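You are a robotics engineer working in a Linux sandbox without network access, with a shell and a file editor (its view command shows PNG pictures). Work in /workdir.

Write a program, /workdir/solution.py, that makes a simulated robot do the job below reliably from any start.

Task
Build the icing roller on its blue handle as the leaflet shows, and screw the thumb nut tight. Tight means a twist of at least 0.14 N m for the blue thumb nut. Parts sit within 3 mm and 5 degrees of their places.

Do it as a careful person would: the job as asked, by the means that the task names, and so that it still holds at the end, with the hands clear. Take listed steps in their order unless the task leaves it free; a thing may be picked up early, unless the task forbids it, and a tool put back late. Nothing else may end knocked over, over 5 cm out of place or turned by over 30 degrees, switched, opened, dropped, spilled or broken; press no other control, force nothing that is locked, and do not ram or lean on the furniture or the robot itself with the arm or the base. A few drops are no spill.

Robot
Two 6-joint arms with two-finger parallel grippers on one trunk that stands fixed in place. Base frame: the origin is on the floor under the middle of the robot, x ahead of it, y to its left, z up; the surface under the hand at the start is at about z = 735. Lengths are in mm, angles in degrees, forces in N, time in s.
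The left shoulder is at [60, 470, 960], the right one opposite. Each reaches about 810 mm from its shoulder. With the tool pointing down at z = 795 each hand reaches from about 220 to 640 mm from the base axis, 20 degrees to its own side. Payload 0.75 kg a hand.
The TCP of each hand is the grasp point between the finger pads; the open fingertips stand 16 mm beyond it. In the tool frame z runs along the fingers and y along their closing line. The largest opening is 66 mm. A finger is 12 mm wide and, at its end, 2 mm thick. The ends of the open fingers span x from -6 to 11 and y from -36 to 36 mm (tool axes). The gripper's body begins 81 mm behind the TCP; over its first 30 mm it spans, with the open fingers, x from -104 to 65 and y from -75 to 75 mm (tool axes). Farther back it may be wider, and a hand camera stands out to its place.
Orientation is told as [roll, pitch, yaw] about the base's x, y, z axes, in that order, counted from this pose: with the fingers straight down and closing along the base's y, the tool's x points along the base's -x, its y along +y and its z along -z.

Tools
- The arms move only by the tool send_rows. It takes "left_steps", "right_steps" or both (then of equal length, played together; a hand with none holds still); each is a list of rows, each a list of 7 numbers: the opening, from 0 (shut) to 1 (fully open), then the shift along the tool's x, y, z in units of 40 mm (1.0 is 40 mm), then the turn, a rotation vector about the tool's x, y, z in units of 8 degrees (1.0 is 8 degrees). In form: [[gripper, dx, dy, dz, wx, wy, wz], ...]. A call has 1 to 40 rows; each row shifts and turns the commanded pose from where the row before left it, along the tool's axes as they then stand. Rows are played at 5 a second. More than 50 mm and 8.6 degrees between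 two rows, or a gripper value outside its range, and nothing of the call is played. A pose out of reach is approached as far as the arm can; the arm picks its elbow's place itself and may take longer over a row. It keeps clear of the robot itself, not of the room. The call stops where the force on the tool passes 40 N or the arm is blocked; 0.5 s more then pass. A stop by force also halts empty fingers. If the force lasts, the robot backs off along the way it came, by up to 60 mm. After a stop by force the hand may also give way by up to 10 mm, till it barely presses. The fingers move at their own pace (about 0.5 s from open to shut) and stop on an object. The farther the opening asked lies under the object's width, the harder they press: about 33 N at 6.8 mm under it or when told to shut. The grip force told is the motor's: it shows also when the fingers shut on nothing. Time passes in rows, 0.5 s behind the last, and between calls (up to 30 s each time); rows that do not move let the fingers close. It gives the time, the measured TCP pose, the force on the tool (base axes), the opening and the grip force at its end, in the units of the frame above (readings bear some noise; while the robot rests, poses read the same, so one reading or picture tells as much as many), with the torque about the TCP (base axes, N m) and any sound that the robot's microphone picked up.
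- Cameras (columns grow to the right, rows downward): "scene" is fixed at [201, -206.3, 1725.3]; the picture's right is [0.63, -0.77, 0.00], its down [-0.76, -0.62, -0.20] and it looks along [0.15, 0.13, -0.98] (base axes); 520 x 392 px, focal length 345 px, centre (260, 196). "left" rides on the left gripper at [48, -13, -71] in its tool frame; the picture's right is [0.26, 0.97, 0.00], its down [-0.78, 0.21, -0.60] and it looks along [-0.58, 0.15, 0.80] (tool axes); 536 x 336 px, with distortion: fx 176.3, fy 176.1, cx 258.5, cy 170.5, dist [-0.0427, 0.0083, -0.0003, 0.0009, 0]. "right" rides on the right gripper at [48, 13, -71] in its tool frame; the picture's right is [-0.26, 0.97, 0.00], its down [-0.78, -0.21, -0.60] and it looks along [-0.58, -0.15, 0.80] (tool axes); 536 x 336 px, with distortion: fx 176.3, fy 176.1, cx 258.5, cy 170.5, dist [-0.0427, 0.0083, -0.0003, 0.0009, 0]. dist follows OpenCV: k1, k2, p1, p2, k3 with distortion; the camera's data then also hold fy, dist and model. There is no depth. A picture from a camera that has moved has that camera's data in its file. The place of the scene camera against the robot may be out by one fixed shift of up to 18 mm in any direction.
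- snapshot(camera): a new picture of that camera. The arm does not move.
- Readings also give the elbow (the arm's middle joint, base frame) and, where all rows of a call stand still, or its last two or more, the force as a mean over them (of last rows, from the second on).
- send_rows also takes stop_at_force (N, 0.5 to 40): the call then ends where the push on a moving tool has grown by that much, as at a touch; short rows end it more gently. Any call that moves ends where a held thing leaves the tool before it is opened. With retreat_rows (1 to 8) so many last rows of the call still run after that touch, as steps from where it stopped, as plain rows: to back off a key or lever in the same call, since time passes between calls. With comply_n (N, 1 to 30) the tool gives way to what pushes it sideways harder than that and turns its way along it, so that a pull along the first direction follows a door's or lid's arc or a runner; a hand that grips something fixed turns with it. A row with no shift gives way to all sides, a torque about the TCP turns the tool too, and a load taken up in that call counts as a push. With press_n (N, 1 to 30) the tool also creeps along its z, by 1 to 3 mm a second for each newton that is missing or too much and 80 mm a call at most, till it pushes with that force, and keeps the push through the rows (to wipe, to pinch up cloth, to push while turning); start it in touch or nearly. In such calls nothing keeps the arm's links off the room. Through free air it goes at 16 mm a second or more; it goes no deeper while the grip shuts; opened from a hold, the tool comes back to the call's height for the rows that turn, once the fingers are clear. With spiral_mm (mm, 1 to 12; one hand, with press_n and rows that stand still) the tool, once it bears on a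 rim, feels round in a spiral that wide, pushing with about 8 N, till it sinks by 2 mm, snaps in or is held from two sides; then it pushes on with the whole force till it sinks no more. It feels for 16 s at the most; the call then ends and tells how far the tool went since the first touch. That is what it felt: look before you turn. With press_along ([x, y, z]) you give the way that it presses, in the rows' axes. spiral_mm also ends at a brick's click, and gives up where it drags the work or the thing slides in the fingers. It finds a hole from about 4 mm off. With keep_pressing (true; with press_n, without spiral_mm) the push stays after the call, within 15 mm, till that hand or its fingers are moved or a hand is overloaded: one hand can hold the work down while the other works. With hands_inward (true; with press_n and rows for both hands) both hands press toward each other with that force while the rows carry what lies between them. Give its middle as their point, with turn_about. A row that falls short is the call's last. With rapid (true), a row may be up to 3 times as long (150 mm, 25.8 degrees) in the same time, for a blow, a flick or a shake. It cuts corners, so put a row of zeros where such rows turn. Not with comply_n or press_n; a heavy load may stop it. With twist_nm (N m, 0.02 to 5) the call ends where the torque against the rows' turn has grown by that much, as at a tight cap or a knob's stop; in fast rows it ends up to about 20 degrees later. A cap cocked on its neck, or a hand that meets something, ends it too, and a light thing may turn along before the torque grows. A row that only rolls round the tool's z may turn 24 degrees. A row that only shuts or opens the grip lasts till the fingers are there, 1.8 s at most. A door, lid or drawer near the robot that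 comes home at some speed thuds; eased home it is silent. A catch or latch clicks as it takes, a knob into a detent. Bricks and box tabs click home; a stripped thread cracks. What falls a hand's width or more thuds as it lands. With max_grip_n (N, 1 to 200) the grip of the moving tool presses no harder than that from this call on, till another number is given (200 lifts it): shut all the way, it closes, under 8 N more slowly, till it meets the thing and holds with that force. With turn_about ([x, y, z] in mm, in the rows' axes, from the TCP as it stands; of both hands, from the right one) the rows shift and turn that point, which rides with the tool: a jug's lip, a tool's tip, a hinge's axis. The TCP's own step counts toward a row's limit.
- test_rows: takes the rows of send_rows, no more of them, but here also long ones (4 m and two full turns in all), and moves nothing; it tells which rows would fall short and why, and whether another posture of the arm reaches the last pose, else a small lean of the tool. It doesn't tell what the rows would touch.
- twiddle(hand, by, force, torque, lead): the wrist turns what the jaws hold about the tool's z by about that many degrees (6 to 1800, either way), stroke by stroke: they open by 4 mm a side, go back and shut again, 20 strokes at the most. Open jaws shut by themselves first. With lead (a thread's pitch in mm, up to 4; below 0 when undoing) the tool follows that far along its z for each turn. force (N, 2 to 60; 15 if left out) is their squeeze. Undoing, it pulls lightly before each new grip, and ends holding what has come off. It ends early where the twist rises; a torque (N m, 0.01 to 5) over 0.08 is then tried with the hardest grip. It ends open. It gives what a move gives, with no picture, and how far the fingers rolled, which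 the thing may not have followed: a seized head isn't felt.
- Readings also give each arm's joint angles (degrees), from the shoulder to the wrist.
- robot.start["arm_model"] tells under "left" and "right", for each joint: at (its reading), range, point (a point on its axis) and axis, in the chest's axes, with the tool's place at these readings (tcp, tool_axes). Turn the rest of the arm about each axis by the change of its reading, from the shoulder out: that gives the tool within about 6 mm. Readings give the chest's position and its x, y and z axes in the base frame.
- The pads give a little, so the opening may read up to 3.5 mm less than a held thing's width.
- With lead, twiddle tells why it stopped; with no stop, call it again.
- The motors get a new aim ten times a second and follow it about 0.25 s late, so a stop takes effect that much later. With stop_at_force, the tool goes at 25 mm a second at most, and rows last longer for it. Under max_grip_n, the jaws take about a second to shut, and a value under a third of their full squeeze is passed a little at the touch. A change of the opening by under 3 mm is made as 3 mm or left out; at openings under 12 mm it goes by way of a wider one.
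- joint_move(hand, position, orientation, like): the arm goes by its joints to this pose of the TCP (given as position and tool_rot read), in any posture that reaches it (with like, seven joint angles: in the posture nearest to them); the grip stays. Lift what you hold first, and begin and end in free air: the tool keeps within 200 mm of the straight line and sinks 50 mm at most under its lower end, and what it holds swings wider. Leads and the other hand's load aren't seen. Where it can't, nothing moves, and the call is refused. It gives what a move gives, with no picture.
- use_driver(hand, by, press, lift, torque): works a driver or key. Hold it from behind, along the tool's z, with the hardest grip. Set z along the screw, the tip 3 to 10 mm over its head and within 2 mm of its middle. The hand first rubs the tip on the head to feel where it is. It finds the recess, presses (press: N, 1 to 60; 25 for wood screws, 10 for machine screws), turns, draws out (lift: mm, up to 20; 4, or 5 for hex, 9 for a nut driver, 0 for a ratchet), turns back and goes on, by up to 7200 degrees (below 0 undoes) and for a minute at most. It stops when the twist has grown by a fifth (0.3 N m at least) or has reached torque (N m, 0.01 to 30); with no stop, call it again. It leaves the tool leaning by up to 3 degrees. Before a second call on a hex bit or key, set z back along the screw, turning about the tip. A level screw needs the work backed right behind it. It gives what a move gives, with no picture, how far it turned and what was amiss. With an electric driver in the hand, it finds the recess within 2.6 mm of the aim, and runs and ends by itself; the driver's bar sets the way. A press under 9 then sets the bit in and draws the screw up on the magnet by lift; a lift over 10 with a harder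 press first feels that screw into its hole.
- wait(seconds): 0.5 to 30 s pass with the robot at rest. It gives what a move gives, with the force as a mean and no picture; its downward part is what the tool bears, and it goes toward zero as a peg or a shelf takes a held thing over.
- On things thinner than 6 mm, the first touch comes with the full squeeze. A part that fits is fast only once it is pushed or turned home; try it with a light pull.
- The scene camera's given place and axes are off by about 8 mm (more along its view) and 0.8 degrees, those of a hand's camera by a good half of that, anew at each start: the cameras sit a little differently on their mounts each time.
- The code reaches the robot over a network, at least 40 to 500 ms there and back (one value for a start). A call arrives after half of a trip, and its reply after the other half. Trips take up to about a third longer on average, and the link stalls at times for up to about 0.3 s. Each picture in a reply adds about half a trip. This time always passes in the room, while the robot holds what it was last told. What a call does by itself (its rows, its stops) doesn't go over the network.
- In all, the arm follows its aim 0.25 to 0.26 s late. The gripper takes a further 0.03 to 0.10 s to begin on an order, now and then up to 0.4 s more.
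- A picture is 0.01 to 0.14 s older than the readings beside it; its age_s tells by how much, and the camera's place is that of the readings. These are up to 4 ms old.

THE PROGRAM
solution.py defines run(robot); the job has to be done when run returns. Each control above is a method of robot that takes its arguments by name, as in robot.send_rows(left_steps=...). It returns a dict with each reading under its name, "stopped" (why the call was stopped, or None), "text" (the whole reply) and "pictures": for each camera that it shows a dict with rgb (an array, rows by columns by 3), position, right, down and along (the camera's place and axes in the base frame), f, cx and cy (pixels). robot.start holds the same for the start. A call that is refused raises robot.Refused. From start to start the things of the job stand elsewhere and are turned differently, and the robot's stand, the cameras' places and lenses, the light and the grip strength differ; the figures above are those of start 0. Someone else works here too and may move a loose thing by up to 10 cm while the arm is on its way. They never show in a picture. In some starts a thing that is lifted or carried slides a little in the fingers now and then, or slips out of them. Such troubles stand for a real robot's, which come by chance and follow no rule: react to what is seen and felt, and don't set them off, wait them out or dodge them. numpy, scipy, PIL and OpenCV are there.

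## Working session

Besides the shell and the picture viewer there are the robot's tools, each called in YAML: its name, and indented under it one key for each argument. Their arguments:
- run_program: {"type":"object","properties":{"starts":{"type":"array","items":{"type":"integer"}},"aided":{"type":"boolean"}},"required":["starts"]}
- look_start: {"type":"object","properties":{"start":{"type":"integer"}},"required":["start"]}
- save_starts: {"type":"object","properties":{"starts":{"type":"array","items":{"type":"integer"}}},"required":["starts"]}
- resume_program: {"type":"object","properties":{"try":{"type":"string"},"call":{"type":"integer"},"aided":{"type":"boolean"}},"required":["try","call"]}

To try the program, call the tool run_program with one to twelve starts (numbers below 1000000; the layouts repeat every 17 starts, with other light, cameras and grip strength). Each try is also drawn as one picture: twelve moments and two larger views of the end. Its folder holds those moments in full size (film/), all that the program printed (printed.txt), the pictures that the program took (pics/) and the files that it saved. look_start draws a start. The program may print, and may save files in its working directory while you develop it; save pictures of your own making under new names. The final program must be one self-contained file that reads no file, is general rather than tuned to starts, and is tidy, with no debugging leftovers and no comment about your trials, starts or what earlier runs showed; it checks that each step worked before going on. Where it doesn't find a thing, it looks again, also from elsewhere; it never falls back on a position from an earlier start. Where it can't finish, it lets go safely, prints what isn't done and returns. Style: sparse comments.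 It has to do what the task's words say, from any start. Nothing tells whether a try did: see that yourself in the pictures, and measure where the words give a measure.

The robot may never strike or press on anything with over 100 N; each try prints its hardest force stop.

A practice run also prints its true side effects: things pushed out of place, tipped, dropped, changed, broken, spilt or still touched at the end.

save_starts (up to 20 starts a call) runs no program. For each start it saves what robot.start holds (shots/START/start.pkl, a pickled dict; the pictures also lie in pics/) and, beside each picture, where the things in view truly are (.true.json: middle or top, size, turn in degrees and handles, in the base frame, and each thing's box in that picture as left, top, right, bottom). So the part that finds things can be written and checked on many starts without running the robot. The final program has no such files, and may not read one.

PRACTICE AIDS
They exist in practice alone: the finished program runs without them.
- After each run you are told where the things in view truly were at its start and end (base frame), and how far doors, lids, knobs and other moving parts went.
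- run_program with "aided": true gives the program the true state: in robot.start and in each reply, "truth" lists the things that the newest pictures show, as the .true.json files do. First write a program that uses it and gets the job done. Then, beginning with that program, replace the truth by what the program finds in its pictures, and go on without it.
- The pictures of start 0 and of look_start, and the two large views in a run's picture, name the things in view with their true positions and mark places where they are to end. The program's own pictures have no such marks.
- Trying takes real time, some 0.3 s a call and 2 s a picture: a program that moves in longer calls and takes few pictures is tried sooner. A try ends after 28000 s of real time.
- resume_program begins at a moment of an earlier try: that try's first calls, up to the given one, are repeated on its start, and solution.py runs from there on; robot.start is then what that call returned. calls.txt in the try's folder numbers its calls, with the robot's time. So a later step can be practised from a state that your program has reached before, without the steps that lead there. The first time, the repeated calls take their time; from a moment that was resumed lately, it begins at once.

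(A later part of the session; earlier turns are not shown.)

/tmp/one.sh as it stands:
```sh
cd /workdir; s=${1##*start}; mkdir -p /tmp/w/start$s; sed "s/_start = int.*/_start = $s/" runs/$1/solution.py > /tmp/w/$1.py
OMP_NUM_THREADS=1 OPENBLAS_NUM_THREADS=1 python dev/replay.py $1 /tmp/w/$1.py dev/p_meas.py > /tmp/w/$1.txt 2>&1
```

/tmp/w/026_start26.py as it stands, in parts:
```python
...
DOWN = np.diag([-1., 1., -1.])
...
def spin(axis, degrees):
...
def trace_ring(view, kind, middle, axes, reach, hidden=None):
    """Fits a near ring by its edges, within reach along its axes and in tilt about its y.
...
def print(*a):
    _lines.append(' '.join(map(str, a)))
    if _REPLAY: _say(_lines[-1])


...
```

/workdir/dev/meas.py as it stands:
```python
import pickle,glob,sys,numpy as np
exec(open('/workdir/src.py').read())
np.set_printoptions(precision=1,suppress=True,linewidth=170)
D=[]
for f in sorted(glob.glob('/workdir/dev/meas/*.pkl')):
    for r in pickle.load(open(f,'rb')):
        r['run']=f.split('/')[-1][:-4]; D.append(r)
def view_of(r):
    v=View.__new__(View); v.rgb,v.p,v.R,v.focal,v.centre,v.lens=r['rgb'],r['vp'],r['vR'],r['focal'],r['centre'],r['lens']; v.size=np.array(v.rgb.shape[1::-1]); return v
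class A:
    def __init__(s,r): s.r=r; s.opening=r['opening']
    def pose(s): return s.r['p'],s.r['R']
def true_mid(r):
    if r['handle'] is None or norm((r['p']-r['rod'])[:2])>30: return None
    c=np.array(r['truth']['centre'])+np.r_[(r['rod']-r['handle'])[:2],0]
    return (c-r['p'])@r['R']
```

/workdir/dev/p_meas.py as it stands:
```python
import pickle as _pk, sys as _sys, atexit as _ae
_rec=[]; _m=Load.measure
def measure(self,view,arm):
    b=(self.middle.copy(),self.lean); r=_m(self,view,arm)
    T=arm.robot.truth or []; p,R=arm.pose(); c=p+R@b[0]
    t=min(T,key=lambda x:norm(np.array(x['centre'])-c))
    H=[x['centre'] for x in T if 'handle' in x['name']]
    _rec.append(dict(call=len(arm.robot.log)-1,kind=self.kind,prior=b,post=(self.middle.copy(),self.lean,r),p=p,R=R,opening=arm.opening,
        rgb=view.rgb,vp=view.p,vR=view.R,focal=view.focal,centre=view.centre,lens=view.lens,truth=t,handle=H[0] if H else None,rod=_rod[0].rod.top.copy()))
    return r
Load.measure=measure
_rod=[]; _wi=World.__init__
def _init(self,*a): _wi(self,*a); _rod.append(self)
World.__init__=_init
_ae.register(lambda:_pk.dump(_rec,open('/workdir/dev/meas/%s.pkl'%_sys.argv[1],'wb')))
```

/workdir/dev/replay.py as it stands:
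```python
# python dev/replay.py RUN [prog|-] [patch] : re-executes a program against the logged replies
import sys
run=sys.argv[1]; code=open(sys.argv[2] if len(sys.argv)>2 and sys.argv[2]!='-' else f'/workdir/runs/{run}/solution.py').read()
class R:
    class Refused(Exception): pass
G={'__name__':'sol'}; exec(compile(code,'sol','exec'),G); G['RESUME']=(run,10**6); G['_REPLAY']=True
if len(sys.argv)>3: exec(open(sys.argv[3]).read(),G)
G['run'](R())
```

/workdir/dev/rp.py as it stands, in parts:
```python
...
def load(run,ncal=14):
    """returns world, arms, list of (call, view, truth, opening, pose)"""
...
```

```bash
cd /workdir; for s in 27 29 30; do echo 026_start$s; done | xargs -P 2 -n 1 sh /tmp/one.sh; cat > /tmp/ev2.py <<'E'
exec(open('/workdir/dev/meas.py').read())
import time
out=[]; t0=time.time()
for r in D:
    v=view_of(r); p,R=r['p'],r['R']; m0,l0=r['prior']; axes=R@spin(1,-l0)@DOWN; k=r['kind']
    res=[trace_ring(v,k,p+R@m0,axes,(3,1,3,.1))]
    for s in (0,-40,40):
        m,t,sh=trace_ring(v,k,p+R@m0,axes@spin(1,s),(11,1,11,24)); t+=s
        if abs(t-s)>8:
            m,more,sh=trace_ring(v,k,m,axes@spin(1,t),(5,1,5,12)); t+=more
        res.append((m,t,sh))
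    out.append([((m-p)@R,t,sh) for m,t,sh in res])
pickle.dump(out,open('/tmp/ev2.pkl','wb')); print((time.time()-t0)/len(D))
E
OMP_NUM_THREADS=1 python /tmp/ev2.py; cat > /tmp/ev3.py <<'E'
exec(open('/workdir/dev/meas.py').read())
O=pickle.load(open('/tmp/ev2.pkl','rb')); M={}
for r,o in zip(D,O):
    tt=min(r['truth']['tilt'],180-r['truth']['tilt'])
    gain=max(o[2][2],o[3][2])-o[0][2]
    if tt<4: M.setdefault(r['kind'],[]).append((o[0][2],gain))
    if (tt>15 and not (r['run']=='026_start26' and 125<r['call']<200)) or (gain>.05 and tt<4):
        print(r['run'],r['call'],r['kind'],'true',tt,' | '.join('%s %.0f %.2f'%(m[[0,2]],t,s) for m,t,s in o))
for k,a in M.items(): a=np.array(a); print(k,len(a),'kept share',np.round(100*np.percentile(a[:,0],[0,2,50])),'far gain',np.round(100*np.percentile(a[:,1],[50,98,100])))
E
python /tmp/ev3.py
```

```text
Still running in the background as job /tmp/bash_jobs.1000/1c50612f46d0 (pid 7743).
```

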